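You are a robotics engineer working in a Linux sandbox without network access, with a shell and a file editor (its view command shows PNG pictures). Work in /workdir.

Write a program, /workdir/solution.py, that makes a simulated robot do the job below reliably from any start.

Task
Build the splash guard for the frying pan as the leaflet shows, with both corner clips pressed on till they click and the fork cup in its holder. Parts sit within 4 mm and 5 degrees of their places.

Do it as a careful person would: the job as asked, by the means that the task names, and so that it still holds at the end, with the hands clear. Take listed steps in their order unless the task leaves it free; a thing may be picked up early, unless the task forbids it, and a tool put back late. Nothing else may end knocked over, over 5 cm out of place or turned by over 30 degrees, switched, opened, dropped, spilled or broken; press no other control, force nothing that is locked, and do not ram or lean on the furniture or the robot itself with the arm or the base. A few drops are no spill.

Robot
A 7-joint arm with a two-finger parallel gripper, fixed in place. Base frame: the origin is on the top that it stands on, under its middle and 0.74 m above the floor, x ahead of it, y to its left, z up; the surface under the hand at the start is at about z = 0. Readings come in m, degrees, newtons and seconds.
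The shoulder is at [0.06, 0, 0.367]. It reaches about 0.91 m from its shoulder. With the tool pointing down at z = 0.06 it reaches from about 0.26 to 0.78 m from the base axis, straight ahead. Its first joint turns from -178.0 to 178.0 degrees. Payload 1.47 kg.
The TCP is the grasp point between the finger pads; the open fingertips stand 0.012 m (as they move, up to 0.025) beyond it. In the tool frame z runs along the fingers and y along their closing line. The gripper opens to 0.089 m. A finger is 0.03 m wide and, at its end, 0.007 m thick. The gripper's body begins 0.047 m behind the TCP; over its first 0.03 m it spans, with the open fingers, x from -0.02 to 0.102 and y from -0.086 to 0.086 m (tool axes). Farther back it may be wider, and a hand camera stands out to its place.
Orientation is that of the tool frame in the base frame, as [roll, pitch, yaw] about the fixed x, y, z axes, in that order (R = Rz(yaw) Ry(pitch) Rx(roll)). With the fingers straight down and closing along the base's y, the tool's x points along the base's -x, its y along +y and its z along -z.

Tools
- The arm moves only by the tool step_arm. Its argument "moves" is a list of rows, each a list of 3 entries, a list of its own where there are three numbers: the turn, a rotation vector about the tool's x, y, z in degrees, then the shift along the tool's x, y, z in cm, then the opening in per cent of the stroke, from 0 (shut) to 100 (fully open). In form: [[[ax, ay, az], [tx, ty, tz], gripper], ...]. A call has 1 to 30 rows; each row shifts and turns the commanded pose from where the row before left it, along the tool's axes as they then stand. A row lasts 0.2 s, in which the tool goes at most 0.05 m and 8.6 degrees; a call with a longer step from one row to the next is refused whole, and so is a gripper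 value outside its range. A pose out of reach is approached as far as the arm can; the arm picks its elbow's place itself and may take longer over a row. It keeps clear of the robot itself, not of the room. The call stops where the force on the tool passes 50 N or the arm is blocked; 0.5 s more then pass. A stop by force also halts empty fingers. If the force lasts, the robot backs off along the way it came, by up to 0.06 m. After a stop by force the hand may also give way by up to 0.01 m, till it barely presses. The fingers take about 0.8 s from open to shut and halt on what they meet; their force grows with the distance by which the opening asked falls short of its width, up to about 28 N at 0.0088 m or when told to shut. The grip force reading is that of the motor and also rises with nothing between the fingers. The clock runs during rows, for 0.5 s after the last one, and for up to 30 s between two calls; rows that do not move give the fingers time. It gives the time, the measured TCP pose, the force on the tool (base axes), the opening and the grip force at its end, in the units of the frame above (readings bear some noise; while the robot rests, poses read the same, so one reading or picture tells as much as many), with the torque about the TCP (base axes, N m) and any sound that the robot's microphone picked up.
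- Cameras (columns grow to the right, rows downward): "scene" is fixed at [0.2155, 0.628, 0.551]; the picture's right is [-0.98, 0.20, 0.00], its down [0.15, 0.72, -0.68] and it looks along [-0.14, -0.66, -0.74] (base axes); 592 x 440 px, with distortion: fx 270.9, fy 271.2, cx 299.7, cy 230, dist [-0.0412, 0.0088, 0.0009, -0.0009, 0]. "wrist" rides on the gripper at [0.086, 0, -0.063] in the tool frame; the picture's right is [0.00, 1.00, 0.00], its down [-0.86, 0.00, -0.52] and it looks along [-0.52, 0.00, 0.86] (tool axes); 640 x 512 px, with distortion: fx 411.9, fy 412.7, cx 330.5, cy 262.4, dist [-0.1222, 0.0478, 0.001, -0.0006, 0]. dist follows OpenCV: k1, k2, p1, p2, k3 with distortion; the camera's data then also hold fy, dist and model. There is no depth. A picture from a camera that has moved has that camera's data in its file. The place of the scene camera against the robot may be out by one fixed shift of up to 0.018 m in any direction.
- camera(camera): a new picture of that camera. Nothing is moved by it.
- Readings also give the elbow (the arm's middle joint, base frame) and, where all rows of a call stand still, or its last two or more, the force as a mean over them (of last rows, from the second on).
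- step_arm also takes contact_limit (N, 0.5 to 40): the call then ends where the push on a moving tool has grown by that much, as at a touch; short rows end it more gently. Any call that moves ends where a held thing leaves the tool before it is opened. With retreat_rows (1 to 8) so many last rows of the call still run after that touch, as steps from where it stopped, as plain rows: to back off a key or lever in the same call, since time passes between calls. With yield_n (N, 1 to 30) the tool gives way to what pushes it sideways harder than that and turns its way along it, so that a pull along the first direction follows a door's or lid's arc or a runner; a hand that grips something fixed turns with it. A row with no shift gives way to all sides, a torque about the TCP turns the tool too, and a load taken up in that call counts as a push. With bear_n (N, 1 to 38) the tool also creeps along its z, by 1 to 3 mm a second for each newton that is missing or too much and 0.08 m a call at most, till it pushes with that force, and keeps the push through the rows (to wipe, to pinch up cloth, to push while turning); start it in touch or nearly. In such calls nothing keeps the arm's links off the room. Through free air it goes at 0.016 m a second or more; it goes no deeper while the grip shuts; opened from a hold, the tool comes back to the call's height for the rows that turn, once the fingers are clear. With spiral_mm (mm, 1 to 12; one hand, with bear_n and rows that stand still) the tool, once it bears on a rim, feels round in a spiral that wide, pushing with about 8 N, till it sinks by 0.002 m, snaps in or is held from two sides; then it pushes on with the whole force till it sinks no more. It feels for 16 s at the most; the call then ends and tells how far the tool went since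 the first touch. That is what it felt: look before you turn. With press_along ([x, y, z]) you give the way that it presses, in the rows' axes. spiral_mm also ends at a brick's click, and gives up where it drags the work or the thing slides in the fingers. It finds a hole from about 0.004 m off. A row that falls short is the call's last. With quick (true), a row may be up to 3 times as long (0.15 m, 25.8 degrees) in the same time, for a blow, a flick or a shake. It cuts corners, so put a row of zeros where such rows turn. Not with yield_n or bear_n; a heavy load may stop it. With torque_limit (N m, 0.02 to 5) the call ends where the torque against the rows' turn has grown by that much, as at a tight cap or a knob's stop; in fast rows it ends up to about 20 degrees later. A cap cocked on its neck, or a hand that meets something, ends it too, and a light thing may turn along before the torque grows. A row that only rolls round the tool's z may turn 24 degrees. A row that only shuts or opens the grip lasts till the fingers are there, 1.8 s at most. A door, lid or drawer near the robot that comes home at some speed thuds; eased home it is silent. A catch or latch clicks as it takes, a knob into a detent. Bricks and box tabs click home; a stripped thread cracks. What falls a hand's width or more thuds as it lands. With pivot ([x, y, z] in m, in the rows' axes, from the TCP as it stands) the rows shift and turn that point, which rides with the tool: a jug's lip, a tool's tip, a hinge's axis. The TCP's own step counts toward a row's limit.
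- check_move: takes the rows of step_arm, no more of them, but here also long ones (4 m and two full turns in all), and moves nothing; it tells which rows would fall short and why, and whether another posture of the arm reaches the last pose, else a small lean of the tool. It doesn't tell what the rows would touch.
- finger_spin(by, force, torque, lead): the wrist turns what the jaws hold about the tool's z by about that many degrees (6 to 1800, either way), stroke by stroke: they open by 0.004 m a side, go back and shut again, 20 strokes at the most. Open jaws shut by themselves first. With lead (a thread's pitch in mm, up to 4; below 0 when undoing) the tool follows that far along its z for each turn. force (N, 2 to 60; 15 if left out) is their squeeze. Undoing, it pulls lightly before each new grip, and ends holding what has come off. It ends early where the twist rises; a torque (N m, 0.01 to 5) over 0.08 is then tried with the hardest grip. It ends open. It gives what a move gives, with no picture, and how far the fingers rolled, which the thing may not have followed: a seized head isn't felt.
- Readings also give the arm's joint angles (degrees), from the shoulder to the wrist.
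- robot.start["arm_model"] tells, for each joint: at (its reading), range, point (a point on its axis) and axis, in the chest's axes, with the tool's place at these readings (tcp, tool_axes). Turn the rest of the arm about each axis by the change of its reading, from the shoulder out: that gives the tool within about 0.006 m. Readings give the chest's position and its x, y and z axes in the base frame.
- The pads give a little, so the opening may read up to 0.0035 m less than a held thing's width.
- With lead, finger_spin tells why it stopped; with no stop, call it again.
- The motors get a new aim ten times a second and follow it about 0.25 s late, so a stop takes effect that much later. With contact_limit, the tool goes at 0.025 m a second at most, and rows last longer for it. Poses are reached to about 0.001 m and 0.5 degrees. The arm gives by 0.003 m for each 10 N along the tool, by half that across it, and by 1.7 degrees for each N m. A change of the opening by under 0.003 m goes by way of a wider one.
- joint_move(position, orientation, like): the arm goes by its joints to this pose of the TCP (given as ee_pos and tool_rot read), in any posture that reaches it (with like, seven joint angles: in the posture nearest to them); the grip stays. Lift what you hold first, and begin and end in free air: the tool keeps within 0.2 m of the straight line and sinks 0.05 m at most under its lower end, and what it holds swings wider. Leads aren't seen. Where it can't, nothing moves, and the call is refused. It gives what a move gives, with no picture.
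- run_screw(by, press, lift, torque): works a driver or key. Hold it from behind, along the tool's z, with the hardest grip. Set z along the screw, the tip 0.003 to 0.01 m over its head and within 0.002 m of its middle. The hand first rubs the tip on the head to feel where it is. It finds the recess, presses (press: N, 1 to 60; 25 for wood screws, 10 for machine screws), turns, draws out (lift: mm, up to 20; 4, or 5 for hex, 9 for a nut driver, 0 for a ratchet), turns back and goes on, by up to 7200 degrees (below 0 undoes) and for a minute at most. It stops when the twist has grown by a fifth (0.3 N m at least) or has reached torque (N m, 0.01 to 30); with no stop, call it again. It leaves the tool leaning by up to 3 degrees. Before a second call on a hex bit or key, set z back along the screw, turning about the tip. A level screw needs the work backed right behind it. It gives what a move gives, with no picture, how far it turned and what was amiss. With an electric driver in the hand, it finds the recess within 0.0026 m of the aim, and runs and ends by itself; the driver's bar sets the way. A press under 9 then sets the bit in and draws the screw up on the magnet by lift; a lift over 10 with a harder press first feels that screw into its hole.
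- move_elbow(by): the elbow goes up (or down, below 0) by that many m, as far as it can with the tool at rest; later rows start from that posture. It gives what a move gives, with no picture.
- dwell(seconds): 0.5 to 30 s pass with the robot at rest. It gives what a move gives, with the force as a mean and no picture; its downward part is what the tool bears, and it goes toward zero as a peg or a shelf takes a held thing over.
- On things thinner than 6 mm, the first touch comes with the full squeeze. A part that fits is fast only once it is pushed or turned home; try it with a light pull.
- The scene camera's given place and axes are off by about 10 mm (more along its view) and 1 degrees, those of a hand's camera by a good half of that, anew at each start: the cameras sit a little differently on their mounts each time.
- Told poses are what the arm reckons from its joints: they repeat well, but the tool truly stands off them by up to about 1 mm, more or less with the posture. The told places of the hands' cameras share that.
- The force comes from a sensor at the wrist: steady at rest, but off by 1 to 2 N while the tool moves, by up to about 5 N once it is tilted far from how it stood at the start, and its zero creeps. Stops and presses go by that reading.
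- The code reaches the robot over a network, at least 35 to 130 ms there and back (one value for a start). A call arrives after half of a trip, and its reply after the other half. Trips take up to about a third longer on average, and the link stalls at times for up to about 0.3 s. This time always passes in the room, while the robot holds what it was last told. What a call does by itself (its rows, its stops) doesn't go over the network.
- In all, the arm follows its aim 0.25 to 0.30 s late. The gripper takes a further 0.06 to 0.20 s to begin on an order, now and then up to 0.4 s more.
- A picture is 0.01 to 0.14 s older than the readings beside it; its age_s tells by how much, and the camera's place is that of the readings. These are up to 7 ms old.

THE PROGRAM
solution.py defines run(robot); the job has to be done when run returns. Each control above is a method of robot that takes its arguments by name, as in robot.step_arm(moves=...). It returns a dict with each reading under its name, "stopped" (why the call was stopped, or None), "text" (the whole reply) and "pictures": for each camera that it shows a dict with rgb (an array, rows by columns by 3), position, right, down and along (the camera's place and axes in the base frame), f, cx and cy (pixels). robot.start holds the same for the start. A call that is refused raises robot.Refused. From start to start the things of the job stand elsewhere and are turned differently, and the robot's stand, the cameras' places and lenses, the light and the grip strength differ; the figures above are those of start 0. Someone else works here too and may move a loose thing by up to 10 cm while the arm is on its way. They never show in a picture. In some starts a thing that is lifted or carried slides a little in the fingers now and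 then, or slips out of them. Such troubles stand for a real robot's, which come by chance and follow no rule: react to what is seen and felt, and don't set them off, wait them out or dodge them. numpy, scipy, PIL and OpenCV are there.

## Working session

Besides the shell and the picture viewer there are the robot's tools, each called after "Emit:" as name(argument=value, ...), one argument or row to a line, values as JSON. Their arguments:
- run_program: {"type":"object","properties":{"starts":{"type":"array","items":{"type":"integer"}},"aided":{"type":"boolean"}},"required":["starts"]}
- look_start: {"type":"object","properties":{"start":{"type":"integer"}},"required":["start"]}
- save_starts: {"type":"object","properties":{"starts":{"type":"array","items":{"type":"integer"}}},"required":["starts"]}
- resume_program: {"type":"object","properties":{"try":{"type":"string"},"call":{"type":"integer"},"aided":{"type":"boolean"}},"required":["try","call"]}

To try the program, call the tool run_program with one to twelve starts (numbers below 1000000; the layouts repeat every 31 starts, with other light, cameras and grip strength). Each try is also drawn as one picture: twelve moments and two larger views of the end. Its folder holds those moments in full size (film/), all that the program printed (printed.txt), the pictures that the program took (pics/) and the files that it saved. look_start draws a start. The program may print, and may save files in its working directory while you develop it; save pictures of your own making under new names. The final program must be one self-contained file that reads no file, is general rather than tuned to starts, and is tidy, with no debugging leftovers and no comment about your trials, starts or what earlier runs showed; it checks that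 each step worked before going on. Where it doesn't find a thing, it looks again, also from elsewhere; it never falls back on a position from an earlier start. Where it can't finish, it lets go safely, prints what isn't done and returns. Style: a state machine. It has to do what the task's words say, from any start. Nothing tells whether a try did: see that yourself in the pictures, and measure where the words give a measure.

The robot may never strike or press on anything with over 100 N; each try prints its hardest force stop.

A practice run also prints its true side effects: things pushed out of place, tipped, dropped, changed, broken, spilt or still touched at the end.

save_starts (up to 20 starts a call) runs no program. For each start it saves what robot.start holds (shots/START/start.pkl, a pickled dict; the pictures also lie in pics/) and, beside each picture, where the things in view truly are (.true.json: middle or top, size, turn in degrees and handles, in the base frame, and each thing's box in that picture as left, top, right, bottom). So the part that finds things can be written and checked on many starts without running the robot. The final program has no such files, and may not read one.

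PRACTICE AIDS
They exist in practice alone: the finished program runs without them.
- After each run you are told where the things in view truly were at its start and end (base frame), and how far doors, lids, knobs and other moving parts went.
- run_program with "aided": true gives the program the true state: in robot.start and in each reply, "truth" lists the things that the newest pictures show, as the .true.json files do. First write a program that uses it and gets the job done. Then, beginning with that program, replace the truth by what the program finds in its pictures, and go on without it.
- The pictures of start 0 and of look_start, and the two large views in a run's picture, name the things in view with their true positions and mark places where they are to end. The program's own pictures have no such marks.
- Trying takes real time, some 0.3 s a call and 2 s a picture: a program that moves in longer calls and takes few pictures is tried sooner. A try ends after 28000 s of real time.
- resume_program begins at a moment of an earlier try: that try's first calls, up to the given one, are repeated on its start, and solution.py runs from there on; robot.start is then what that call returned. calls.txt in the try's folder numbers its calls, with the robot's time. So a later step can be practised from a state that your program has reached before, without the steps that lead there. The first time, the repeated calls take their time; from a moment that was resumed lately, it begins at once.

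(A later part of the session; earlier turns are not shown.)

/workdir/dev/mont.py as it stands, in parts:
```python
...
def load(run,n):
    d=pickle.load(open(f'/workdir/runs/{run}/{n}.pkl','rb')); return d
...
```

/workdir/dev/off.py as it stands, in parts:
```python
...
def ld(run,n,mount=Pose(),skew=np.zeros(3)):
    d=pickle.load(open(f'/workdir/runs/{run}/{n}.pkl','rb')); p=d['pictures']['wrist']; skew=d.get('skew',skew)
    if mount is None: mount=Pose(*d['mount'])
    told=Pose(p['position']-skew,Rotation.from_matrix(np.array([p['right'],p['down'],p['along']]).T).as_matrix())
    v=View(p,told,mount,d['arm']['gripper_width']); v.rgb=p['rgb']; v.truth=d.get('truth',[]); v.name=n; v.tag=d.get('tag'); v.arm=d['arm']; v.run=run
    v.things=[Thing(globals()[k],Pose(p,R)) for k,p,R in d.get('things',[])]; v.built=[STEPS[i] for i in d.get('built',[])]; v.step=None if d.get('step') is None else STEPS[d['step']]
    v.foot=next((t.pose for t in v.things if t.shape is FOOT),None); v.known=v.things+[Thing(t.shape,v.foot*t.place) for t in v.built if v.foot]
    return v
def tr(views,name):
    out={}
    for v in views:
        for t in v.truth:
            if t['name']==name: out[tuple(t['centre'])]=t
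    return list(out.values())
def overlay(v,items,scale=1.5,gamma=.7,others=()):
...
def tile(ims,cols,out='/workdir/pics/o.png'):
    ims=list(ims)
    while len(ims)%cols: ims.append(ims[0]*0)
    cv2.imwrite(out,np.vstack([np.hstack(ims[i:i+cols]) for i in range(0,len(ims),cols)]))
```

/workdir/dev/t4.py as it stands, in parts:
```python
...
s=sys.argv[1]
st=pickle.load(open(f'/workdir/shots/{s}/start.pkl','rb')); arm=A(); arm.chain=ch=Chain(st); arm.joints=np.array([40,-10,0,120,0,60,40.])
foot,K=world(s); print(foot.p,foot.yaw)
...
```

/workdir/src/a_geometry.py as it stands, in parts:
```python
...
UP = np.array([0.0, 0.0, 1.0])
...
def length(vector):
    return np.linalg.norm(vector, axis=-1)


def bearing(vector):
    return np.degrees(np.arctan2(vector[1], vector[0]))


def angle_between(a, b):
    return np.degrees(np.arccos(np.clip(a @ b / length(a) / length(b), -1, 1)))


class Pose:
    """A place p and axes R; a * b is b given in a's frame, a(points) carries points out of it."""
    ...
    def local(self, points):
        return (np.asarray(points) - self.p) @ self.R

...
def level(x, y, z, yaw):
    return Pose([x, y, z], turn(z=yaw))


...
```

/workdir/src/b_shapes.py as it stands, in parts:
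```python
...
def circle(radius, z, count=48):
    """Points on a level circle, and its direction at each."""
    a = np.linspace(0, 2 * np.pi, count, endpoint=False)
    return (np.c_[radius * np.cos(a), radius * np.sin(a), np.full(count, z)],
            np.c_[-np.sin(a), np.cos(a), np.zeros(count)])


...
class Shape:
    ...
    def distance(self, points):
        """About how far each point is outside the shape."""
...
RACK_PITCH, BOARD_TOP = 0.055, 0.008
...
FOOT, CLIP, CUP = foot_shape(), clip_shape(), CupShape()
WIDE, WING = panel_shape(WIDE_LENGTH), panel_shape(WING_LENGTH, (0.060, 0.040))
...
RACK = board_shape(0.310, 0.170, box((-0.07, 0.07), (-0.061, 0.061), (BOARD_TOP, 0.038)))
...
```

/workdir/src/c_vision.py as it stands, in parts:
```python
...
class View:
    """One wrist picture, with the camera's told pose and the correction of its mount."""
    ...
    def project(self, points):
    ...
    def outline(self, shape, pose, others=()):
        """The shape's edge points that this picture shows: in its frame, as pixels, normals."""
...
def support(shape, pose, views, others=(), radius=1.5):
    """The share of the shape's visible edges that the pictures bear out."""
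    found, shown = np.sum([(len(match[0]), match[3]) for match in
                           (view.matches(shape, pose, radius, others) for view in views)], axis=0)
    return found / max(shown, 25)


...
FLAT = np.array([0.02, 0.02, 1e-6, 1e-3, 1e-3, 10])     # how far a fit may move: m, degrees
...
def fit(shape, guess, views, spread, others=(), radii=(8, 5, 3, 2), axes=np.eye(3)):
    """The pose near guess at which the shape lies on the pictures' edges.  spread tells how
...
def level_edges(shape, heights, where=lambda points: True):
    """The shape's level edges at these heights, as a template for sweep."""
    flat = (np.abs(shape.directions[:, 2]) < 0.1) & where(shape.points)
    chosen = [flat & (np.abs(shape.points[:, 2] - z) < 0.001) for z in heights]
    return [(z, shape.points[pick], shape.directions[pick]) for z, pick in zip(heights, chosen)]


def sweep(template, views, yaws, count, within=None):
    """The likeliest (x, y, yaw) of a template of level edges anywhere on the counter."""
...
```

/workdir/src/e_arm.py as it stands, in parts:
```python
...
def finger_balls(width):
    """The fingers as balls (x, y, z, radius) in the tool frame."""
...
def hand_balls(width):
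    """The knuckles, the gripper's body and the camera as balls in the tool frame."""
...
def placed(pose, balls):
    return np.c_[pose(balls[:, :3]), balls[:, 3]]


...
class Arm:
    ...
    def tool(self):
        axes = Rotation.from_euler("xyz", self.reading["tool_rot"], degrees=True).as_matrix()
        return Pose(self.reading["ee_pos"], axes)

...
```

View /workdir/runs/013_start4/film.png

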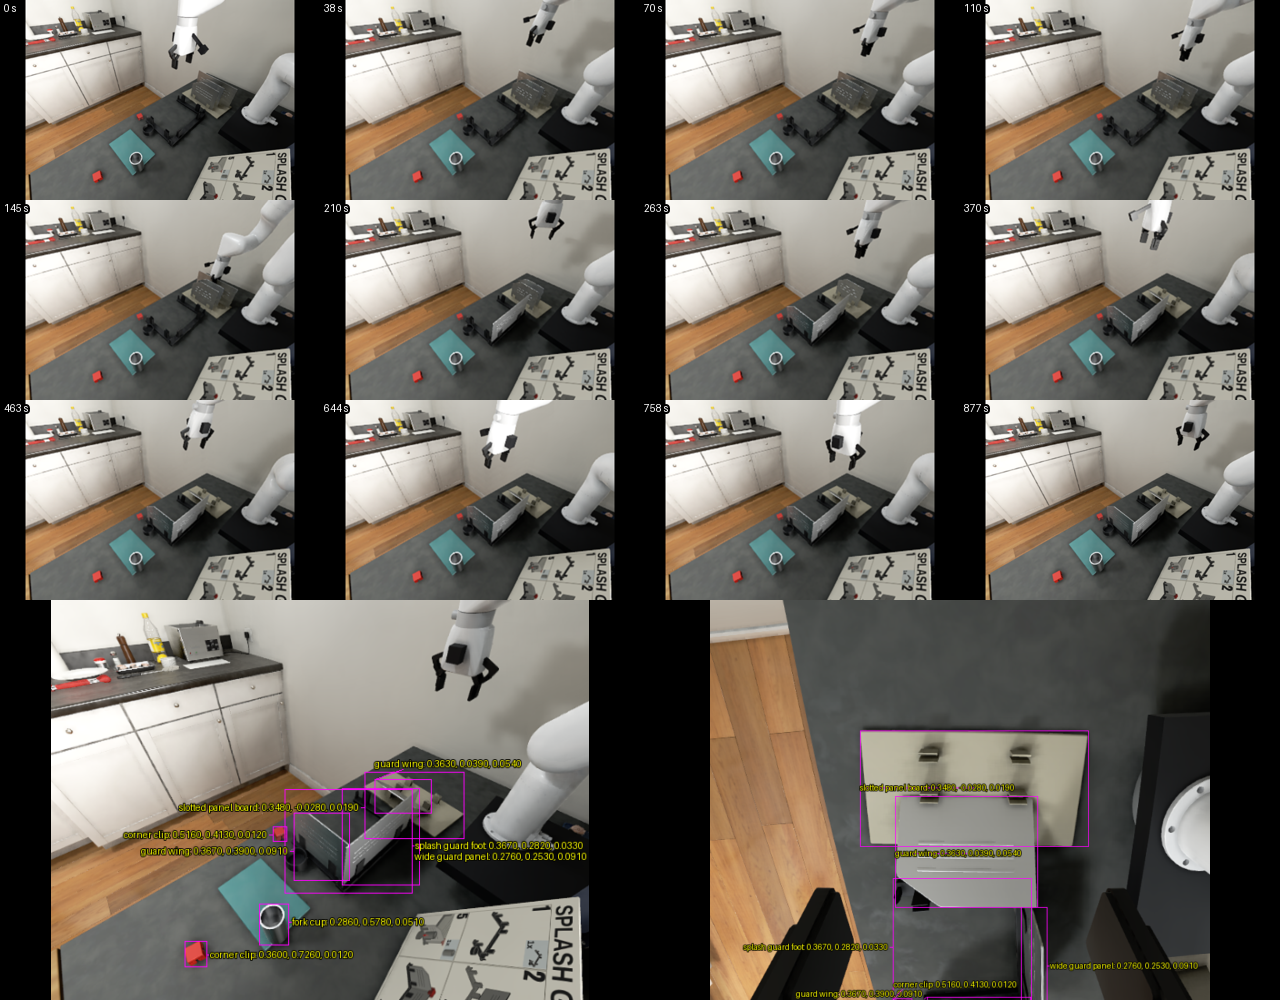

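```bash
cd /workdir; cat > dev/t5.py <<'E'
exec(open('/workdir/dev/off.py').read())
for run in sys.argv[1:]:
    v8=ld(run,'v08',None); m=Pose(*pickle.load(open(f'/workdir/runs/{run}/v08.pkl','rb'))['mount'])
    V=[ld(run,'v%02d'%i,m) for i in range(8)]
    print(run,[(k,p.round(3)) for k,p,R in pickle.load(open(f'/workdir/runs/{run}/v08.pkl','rb'))['things']])
    known=[t for t in v8.things if t.shape is FOOT]
    T=tr(V,'slotted panel board')[0]; true=level(*T['centre'][:2],0,T['yaw']-90)
    print(' true',true.p,support(RACK,fit(RACK,true,V,FLAT,known),V,known))
    for g in sweep(level_edges(RACK,(BOARD_TOP,)),V,range(0,180,3),8):
        p=fit(RACK,g,V,FLAT,known); print('  ',p.p,round(p.yaw),round(support(RACK,p,V,known),2),sum(len(v.outline(RACK,p,known)[0]) for v in V))
tile([overlay(v,[(RACK,true)],.6) for v in V],4)
E
python3 dev/t5.py 013_start6 013_start7
```

```text
013_start6 [('FOOT', array([ 0.34,  0.31, -0.  ])), ('RACK', array([-0.04,  0.47, -0.  ])), ('MAT', array([ 0.33,  0.55, -0.  ])), ('LEAFLET', array([ 0.04,  0.53, -0.  ])), ('CUP', array([0.14, 0.68, 0.04])), ('CLIP', array([0.45, 0.38, 0.01])), ('CLIP', array([0.32, 0.77, 0.01]))]
 true [ 0.31 -0.04  0.  ] 0.7331628303495311
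   [ 0.31 -0.04  0.  ] 178 0.73 1173
   [ 0.31 -0.01 -0.  ] 178 0.35 1305
   [-0.04  0.44 -0.  ] 93 0.65 1044
   [-0.04  0.47 -0.  ] 93 0.75 1028
   [ 0.13  0.57 -0.  ] 93 0.33 1048
   [ 0.3 -0.1 -0. ] -2 0.4 936
   [-0.04  0.56 -0.  ] 93 0.66 738
   [-0.04  0.55 -0.  ] 93 0.67 749
013_start7 [('FOOT', array([0.2 , 0.31, 0.  ])), ('RACK', array([-0.05,  0.49, -0.  ])), ('MAT', array([ 0.29,  0.6 , -0.  ])), ('LEAFLET', array([ 0.03,  0.56, -0.  ])), ('CUP', array([0.35, 0.73, 0.04])), ('CLIP', array([0.45, 0.55, 0.01])), ('CLIP', array([0.45, 0.35, 0.01]))]
 true [0.34 0.01 0.  ] 0.6869948567229978
   [ 0.34  0.01 -0.  ] 8 0.69 1361
   [-0.05  0.49 -0.  ] 99 0.73 912
   [ 0.33  0.07 -0.  ] 8 0.44 1174
   [ 0.34 -0.04  0.  ] 9 0.41 1088
   [ 0.35  0.62 -0.  ] 178 0.48 1203
   [ 0.24  0.63 -0.  ] 178 0.48 1243
   [ 0.34 -0.01  0.  ] 8 0.35 1197
   [-0.06  0.55 -0.  ] 99 0.59 781
```

View /workdir/pics/o.png

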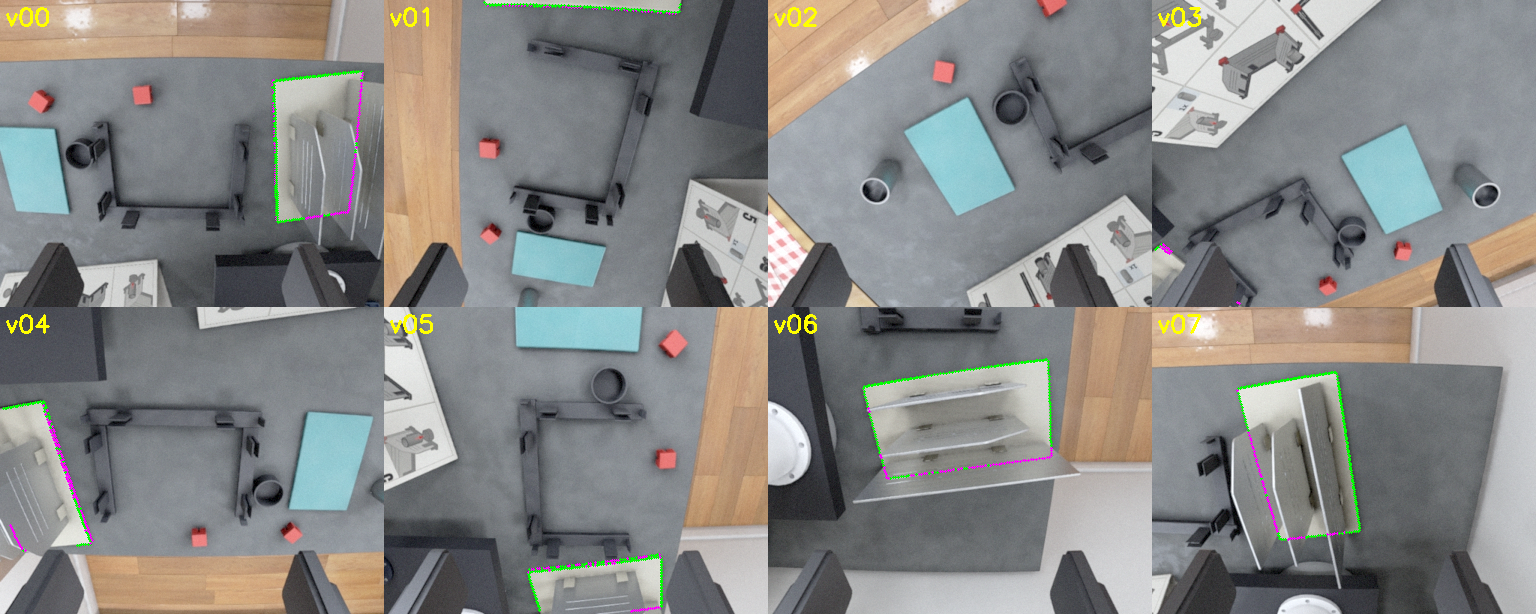

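```bash
cd /workdir; grep -A32 "^ 317.7" runs/013_start8/log.txt | cut -c1-170 | grep -v "confirmed\|foot \[" | head -5; sed -n '/^ 327.2/,$p' runs/013_start8/log.txt | grep "!!\|find \|from\|over\|lower\|held" | cut -c1-190; echo; sed -n '/^ 206.8/,/check/p' runs/013_start13/log.txt | grep "!!\|find \|from\|over\|lower\|held" | cut -c1-190
cat > dev/t6.py <<'E'
exec(open('/workdir/dev/off.py').read())
ims=[]
for a in sys.argv[1:]:
    run,n=a.split(':'); v=ld(run,n,None); ims.append(overlay(v,[t for t in v.known if t.shape in (CLIP,CUP,WING,WIDE)],.8))
    tool=v.tool; w=v.arm['gripper_width']; print(a,v.tag,tool.p,'head %.0f lean %.0f'%(bearing(-tool.R[:,0]),angle_between(tool.R[:,2],-UP)),v.arm['joint angles'])
    for name,B in (('hand',hand_balls(w)),('fing',finger_balls(w))):
        P=placed(tool,B); d=np.array([t.shape.distance(t.pose.local(P[:,:3]))-P[:,3] for t in v.known if t.shape is not CLIP]); i=np.unravel_index(d.argmin(),d.shape); print('  ',name,'%.1f'%(d.min()*1000),B[i[1]])
tile(ims,min(3,len(ims)))
E
python3 dev/t6.py 013_start13:v26 013_start13:v27 013_start8:v43
```

```text
 317.7 grip     v43 the other clip
   over v43 [ 0.3 -0.6  1.6] 0.83 true-est[-1.2 -0.3 -2.0] tilt 0/0
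   !! Setback the hand met something on its way down [0.4971, 0.3666, 0.0533] 0.0499
 322.9 recover  v44 the other clip
 327.2 search   v44 the other clip
   find corner clip ('corner clip', array([0.499, 0.367, 0.013]), 9, 0.69, 'true-est[-2.8 -1.9 -0.5] tilt 9/0')
   from [0.497 0.364 0.013] tilt 9 to [0.241 0.117 0.164] lean 22 30 cost 85 
   over v48 [3.9 2.7 3.6] 0.75 true-est[-4.7 -1.2 -4.1] tilt 8/0
   over v49 [-1.3 -1.  -3.2] 0.66 true-est[-3.4 -0.2 -0.9] tilt 8/0
   width 0.0304 held [0.189 0.    0.315]
   !! Setback the arm was stopped on its way (the held thing left the tool; the commanded pose is now the measured one) [0.3778, 0.2004, 0.2749] 0.0
 362.9 recover  v50 the other clip
   find corner clip ('corner clip', array([0.504, 0.368, 0.012]), 0, 0.71, 'true-est[-2.3 -1.3 -0.0] tilt 0/0')
   from [0.504 0.368 0.012] tilt 0 to [0.241 0.117 0.164] lean 0 0 cost 25 
   over v54 [-1.  -0.2  0.4] 0.73 true-est[-1.2 -1.1 -0.4] tilt 0/0
   over v55 [ 0.4 -0.8  1.7] 0.82 true-est[-1.6 -0.3 -2.1] tilt 0/0
   !! Setback the hand met something on its way down [0.5031, 0.3683, 0.049] 0.0499
 394.6 recover  v56 the other clip
   find corner clip ('corner clip', array([0.504, 0.368, 0.012]), 0, 0.68, 'true-est[-2.0 -1.3 -0.0] tilt 0/0')
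   from [0.502 0.367 0.012] tilt 0 to [0.241 0.117 0.164] lean 15 15 cost 57 
   over v60 [0.9 1.3 0.6] 0.77 true-est[-1.3 -0.9 -0.6] tilt 0/0
   over v61 [ 0.7 -0.5  1.5] 0.89 true-est[-1.9 -0.4 -2.1] tilt 0/0
   width 0.0299 held [ 0.695 -0.     0.038]
   foot [ 0.42  -0.416] -0.01 true-est[-1.5 -0.5 -0.0] tilt 0/0 | held [ 2.6  0.3 -1.8] [ 0. -0. -0.] true-est[-2.8 0.5 -3.4] tilt 0/7
   lower gap 3.7 xy [0.245 0.827] F [-0.2, -0.7, 1.5]  stopped in row 3: the force on the tool chang
   lower gap 3.4 xy [3.545 0.727] F [-0.3, -0.4, 2.4]  stopped in row 2: the force on the tool chang
   lower gap 0.1 xy [1.42 0.39] F [-3.1, -3.9, 15.3] snap no stop
   from [0.302 0.568 0.051] tilt 0 to [0.405 0.416 0.053] lean 0 0 cost 5 
   over v65 [ 0.1 -0.6  0.7] 0.97 true-est[-1.0 -0.6 -0.2] tilt 0/0
   over v66 [0.2 0.4 1. ] 0.97 true-est[-1.2 -1.0 -1.2] tilt 0/0
   width 0.0481 held [-0.246  0.     0.094]
   foot [-0.592  0.198] 0.09 true-est[-0.9 -0.9 -0.0] tilt 0/0 | held [ 0.9  0.2 -1.6] [ 0.1 -0.  -0. ] true-est[-0.4 -1.2 -2.2] tilt 0/0
   lower gap 2.4 xy [0.307 0.042] F [-0.3, -0.4, 0.5]  stopped in row 9: the force on the tool chang

   find corner clip ('corner clip', array([0.455, 0.171, 0.012]), 0, 0.93, 'true-est[0.7 -1.7 -0.0] tilt 0/0')
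   from [0.491 0.369 0.012] tilt 0 to [0.399 0.113 0.164] lean 0 0 cost 42 
   over v26 [ 0.4 -0.8  0.5] 0.87 true-est[0.7 -0.6 -0.5] tilt 0/0
   over v27 [ 0.1 -0.3  0.3] 0.86 true-est[0.6 -0.3 -0.8] tilt 0/0
   !! Setback the hand met something on its way down [0.4903, 0.3694, 0.0838] 0.0501
 235.4 recover  v28 the clip by the holder
   find corner clip ('corner clip', array([0.489, 0.364, 0.012]), 0, 0.57, 'true-est[3.5 4.2 -0.0] tilt 0/0')
   from [0.455 0.171 0.012] tilt 0 to [0.399 0.113 0.164] lean 15 15 cost 51 
   over v32 [ 0.1 -1.   0.6] 0.85 true-est[0.6 -0.7 -0.6] tilt 0/0
   over v33 [ 1.  -0.5  1. ] 0.88 true-est[-0.4 -0.2 -1.6] tilt 0/0
   width 0.03 held [ 0.13 -0.   -0.14]
   foot [-0.841  0.928] 0.17 true-est[1.4 -1.2 0.0] tilt 0/0 | held [2.1 0.1 1.5] [ 0.   4.1 -0. ] true-est[-1.5 -0.5 -1.4] tilt 4/4
   lower gap 15.2 xy [0.386 0.344] F [0.0, -0.2, 0.7]  stopped in row 3: the force on the tool chang
   foot [0.197 0.292] 0.1 true-est[1.1 -1.3 0.0] tilt 0/0 | held [2.6 0.2 0.7] [ 0.  4. -0.] true-est[-2.4 0.6 -2.3] tilt 0/1
   lower gap 1.9 xy [ 2.589 -0.845] F [0.5, -0.8, 1.4] snap stopped in row 4: the force on the tool chang
013_start13:v26 approach [0.49 0.37 0.13] head 166 lean 0 [41.8, 34.3, -1.2, 104.6, 1.0, 41.1, 54.4]
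   hand 25.9 [ 0.    0.05 -0.06  0.02]
   fing 27.7 [-0.01  0.03 -0.01  0.01]
013_start13:v27 grip [0.49 0.37 0.08] head 164 lean 0 [40.5, 39.3, 0.1, 104.3, -0.1, 36.6, 57.0]
   hand 20.6 [ 0.    0.05 -0.08  0.02]
   fing 25.2 [-0.01  0.03  0.02  0.  ]
013_start8:v43 grip [0.5  0.37 0.05] head -179 lean 0 [40.3, 43.8, -0.4, 102.5, 0.7, 33.9, 38.5]
   hand 20.5 [ 0.   -0.04 -0.03  0.02]
   fing 19.3 [-0.01 -0.03  0.    0.01]
```

View /workdir/pics/o.png

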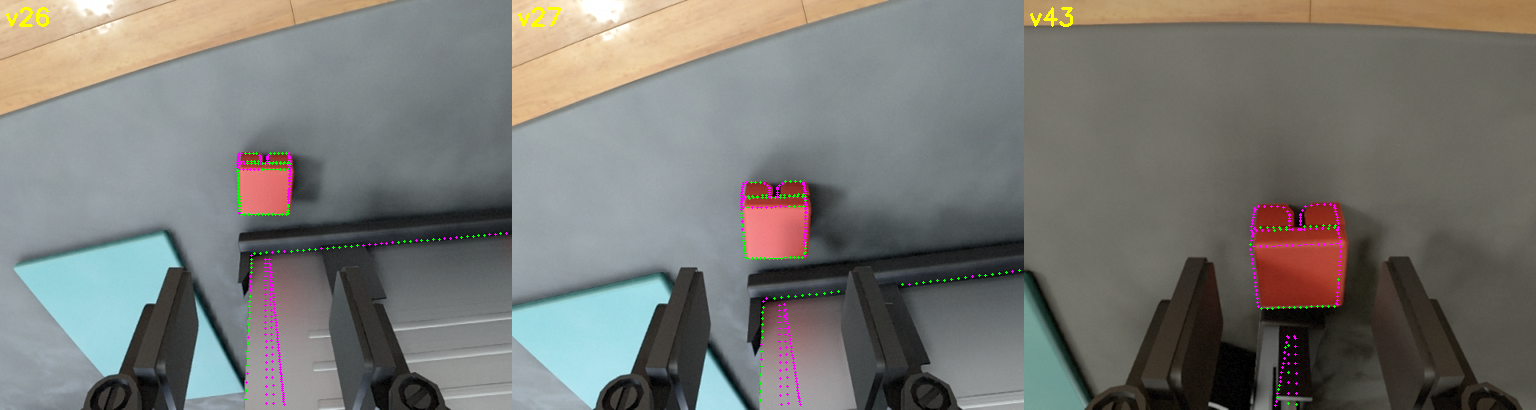

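```bash
cd /workdir; cat > dev/t7.py <<'E'
exec(open('/workdir/dev/off.py').read())
ims=[]
for s in sys.argv[1:]:
    st=pickle.load(open(f'/workdir/shots/{s}/start.pkl','rb')); p=st['pictures']['scene']
    told=Pose(p['position'],Rotation.from_matrix(np.array([p['right'],p['down'],p['along']]).T).as_matrix())
    v=View(p,told,Pose(),.089); tool=Pose(st['ee_pos'],Rotation.from_euler('xyz',st['tool_rot'],degrees=True).as_matrix())
    c=v.project(tool([0,0,-.09])); q=v.eye.local(tool([0,0,-.09])); view=tool.local(v.eye.p)
    print(s,c,q[2].round(2),(view/length(view)).round(2))
    k=420/(0.3*v.focal[0]/q[2]); M=np.array([[k,0,210-k*c[0]],[0,k,210-k*c[1]]])
    im=cv2.warpAffine(p['rgb'][:,:,::-1].copy(),M,(420,420),flags=cv2.INTER_CUBIC)
    for b in hand_balls(.089):
        w=tool(b[:3]); u=M@[*v.project(w),1]; cv2.circle(im,(int(u[0]),int(u[1])),int(k*b[3]*v.focal[0]/v.eye.local(w)[2]),(0,0,255),1)
    u=M@[*v.project(tool.p),1]; cv2.circle(im,(int(u[0]),int(u[1])),3,(0,255,0),-1); cv2.putText(im,s,(5,20),0,.7,(0,255,255),2); ims.append(im)
tile(ims[:8],4)
E
python3 - <<'E'
exec(open('/workdir/dev/off.py').read())
for s in range(31):
    st=pickle.load(open(f'/workdir/shots/{s}/start.pkl','rb')); p=st['pictures']['scene']
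    tool=Pose(st['ee_pos'],Rotation.from_euler('xyz',st['tool_rot'],degrees=True).as_matrix()); e=tool.local(p['position'])-[0,0,-.09]
    print(s,(e/length(e)).round(1),round(length(e),2),end=' | ')
E
```

```text
0 [ 0.4  0.9 -0.2] 0.56 | 1 [ 0.6  0.4 -0.7] 0.42 | 2 [ 0.6  0.5 -0.7] 0.31 | 3 [ 0.1  0.8 -0.6] 0.53 | 4 [ 0.6  0.7 -0.2] 0.56 | 5 [ 0.7  0.4 -0.6] 0.52 | 6 [ 0.5  0.8 -0.3] 0.63 | 7 [-0.8  0.2 -0.6] 0.24 | 8 [-0.3  0.7 -0.6] 0.32 | 9 [ 0.5  0.7 -0.5] 0.74 | 10 [ 0.5  0.8 -0.4] 0.72 | 11 [-0.5  0.1 -0.8] 0.2 | 12 [ 0.7  0.4 -0.6] 0.53 | 13 [ 0.5  0.8 -0.4] 0.87 | 14 [-0.7  0.2 -0.7] 0.32 | 15 [ 0.3  0.8 -0.5] 0.61 | 16 [ 0.6  0.6 -0.6] 0.34 | 17 [ 0.3  0.9 -0.2] 0.58 | 18 [-0.3  0.4 -0.8] 0.33 | 19 [-0.7  0.2 -0.7] 0.43 | 20 [-0.5  0.6 -0.6] 0.32 | 21 [-0.5  0.3 -0.8] 0.32 | 22 [ 0.3  0.9 -0.4] 0.78 | 23 [ 0.4  0.8 -0.5] 0.79 | 24 [ 0.2  0.9 -0.3] 0.51 | 25 [ 0.6  0.6 -0.6] 0.38 | 26 [-0.1  1.  -0.3] 0.52 | 27 [ 0.4  0.7 -0.6] 0.58 | 28 [ 0.4  0.8 -0.5] 0.69 | 29 [ 0.3  0.8 -0.5] 0.73 | 30 [-0.5  0.1 -0.9] 0.39 | 
```

```bash
cd /workdir; python3 dev/t7.py 0 17 24 26 3 8 4 15
```

```text
0 [81.14 66.53] 0.39 [ 0.39  0.85 -0.36]
17 [381.67  57.61] 0.47 [ 0.25  0.91 -0.33]
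24 [423.47  84.41] 0.39 [ 0.19  0.89 -0.42]
26 [295.09  27.48] 0.38 [-0.11  0.9  -0.41]
3 [ 91.54 165.46] 0.42 [ 0.11  0.7  -0.71]
8 [353.3  141.75] 0.3 [-0.28  0.58 -0.77]
4 [348.79  86.62] 0.49 [ 0.58  0.71 -0.39]
15 [ 93.13 164.73] 0.42 [ 0.29  0.77 -0.56]
```

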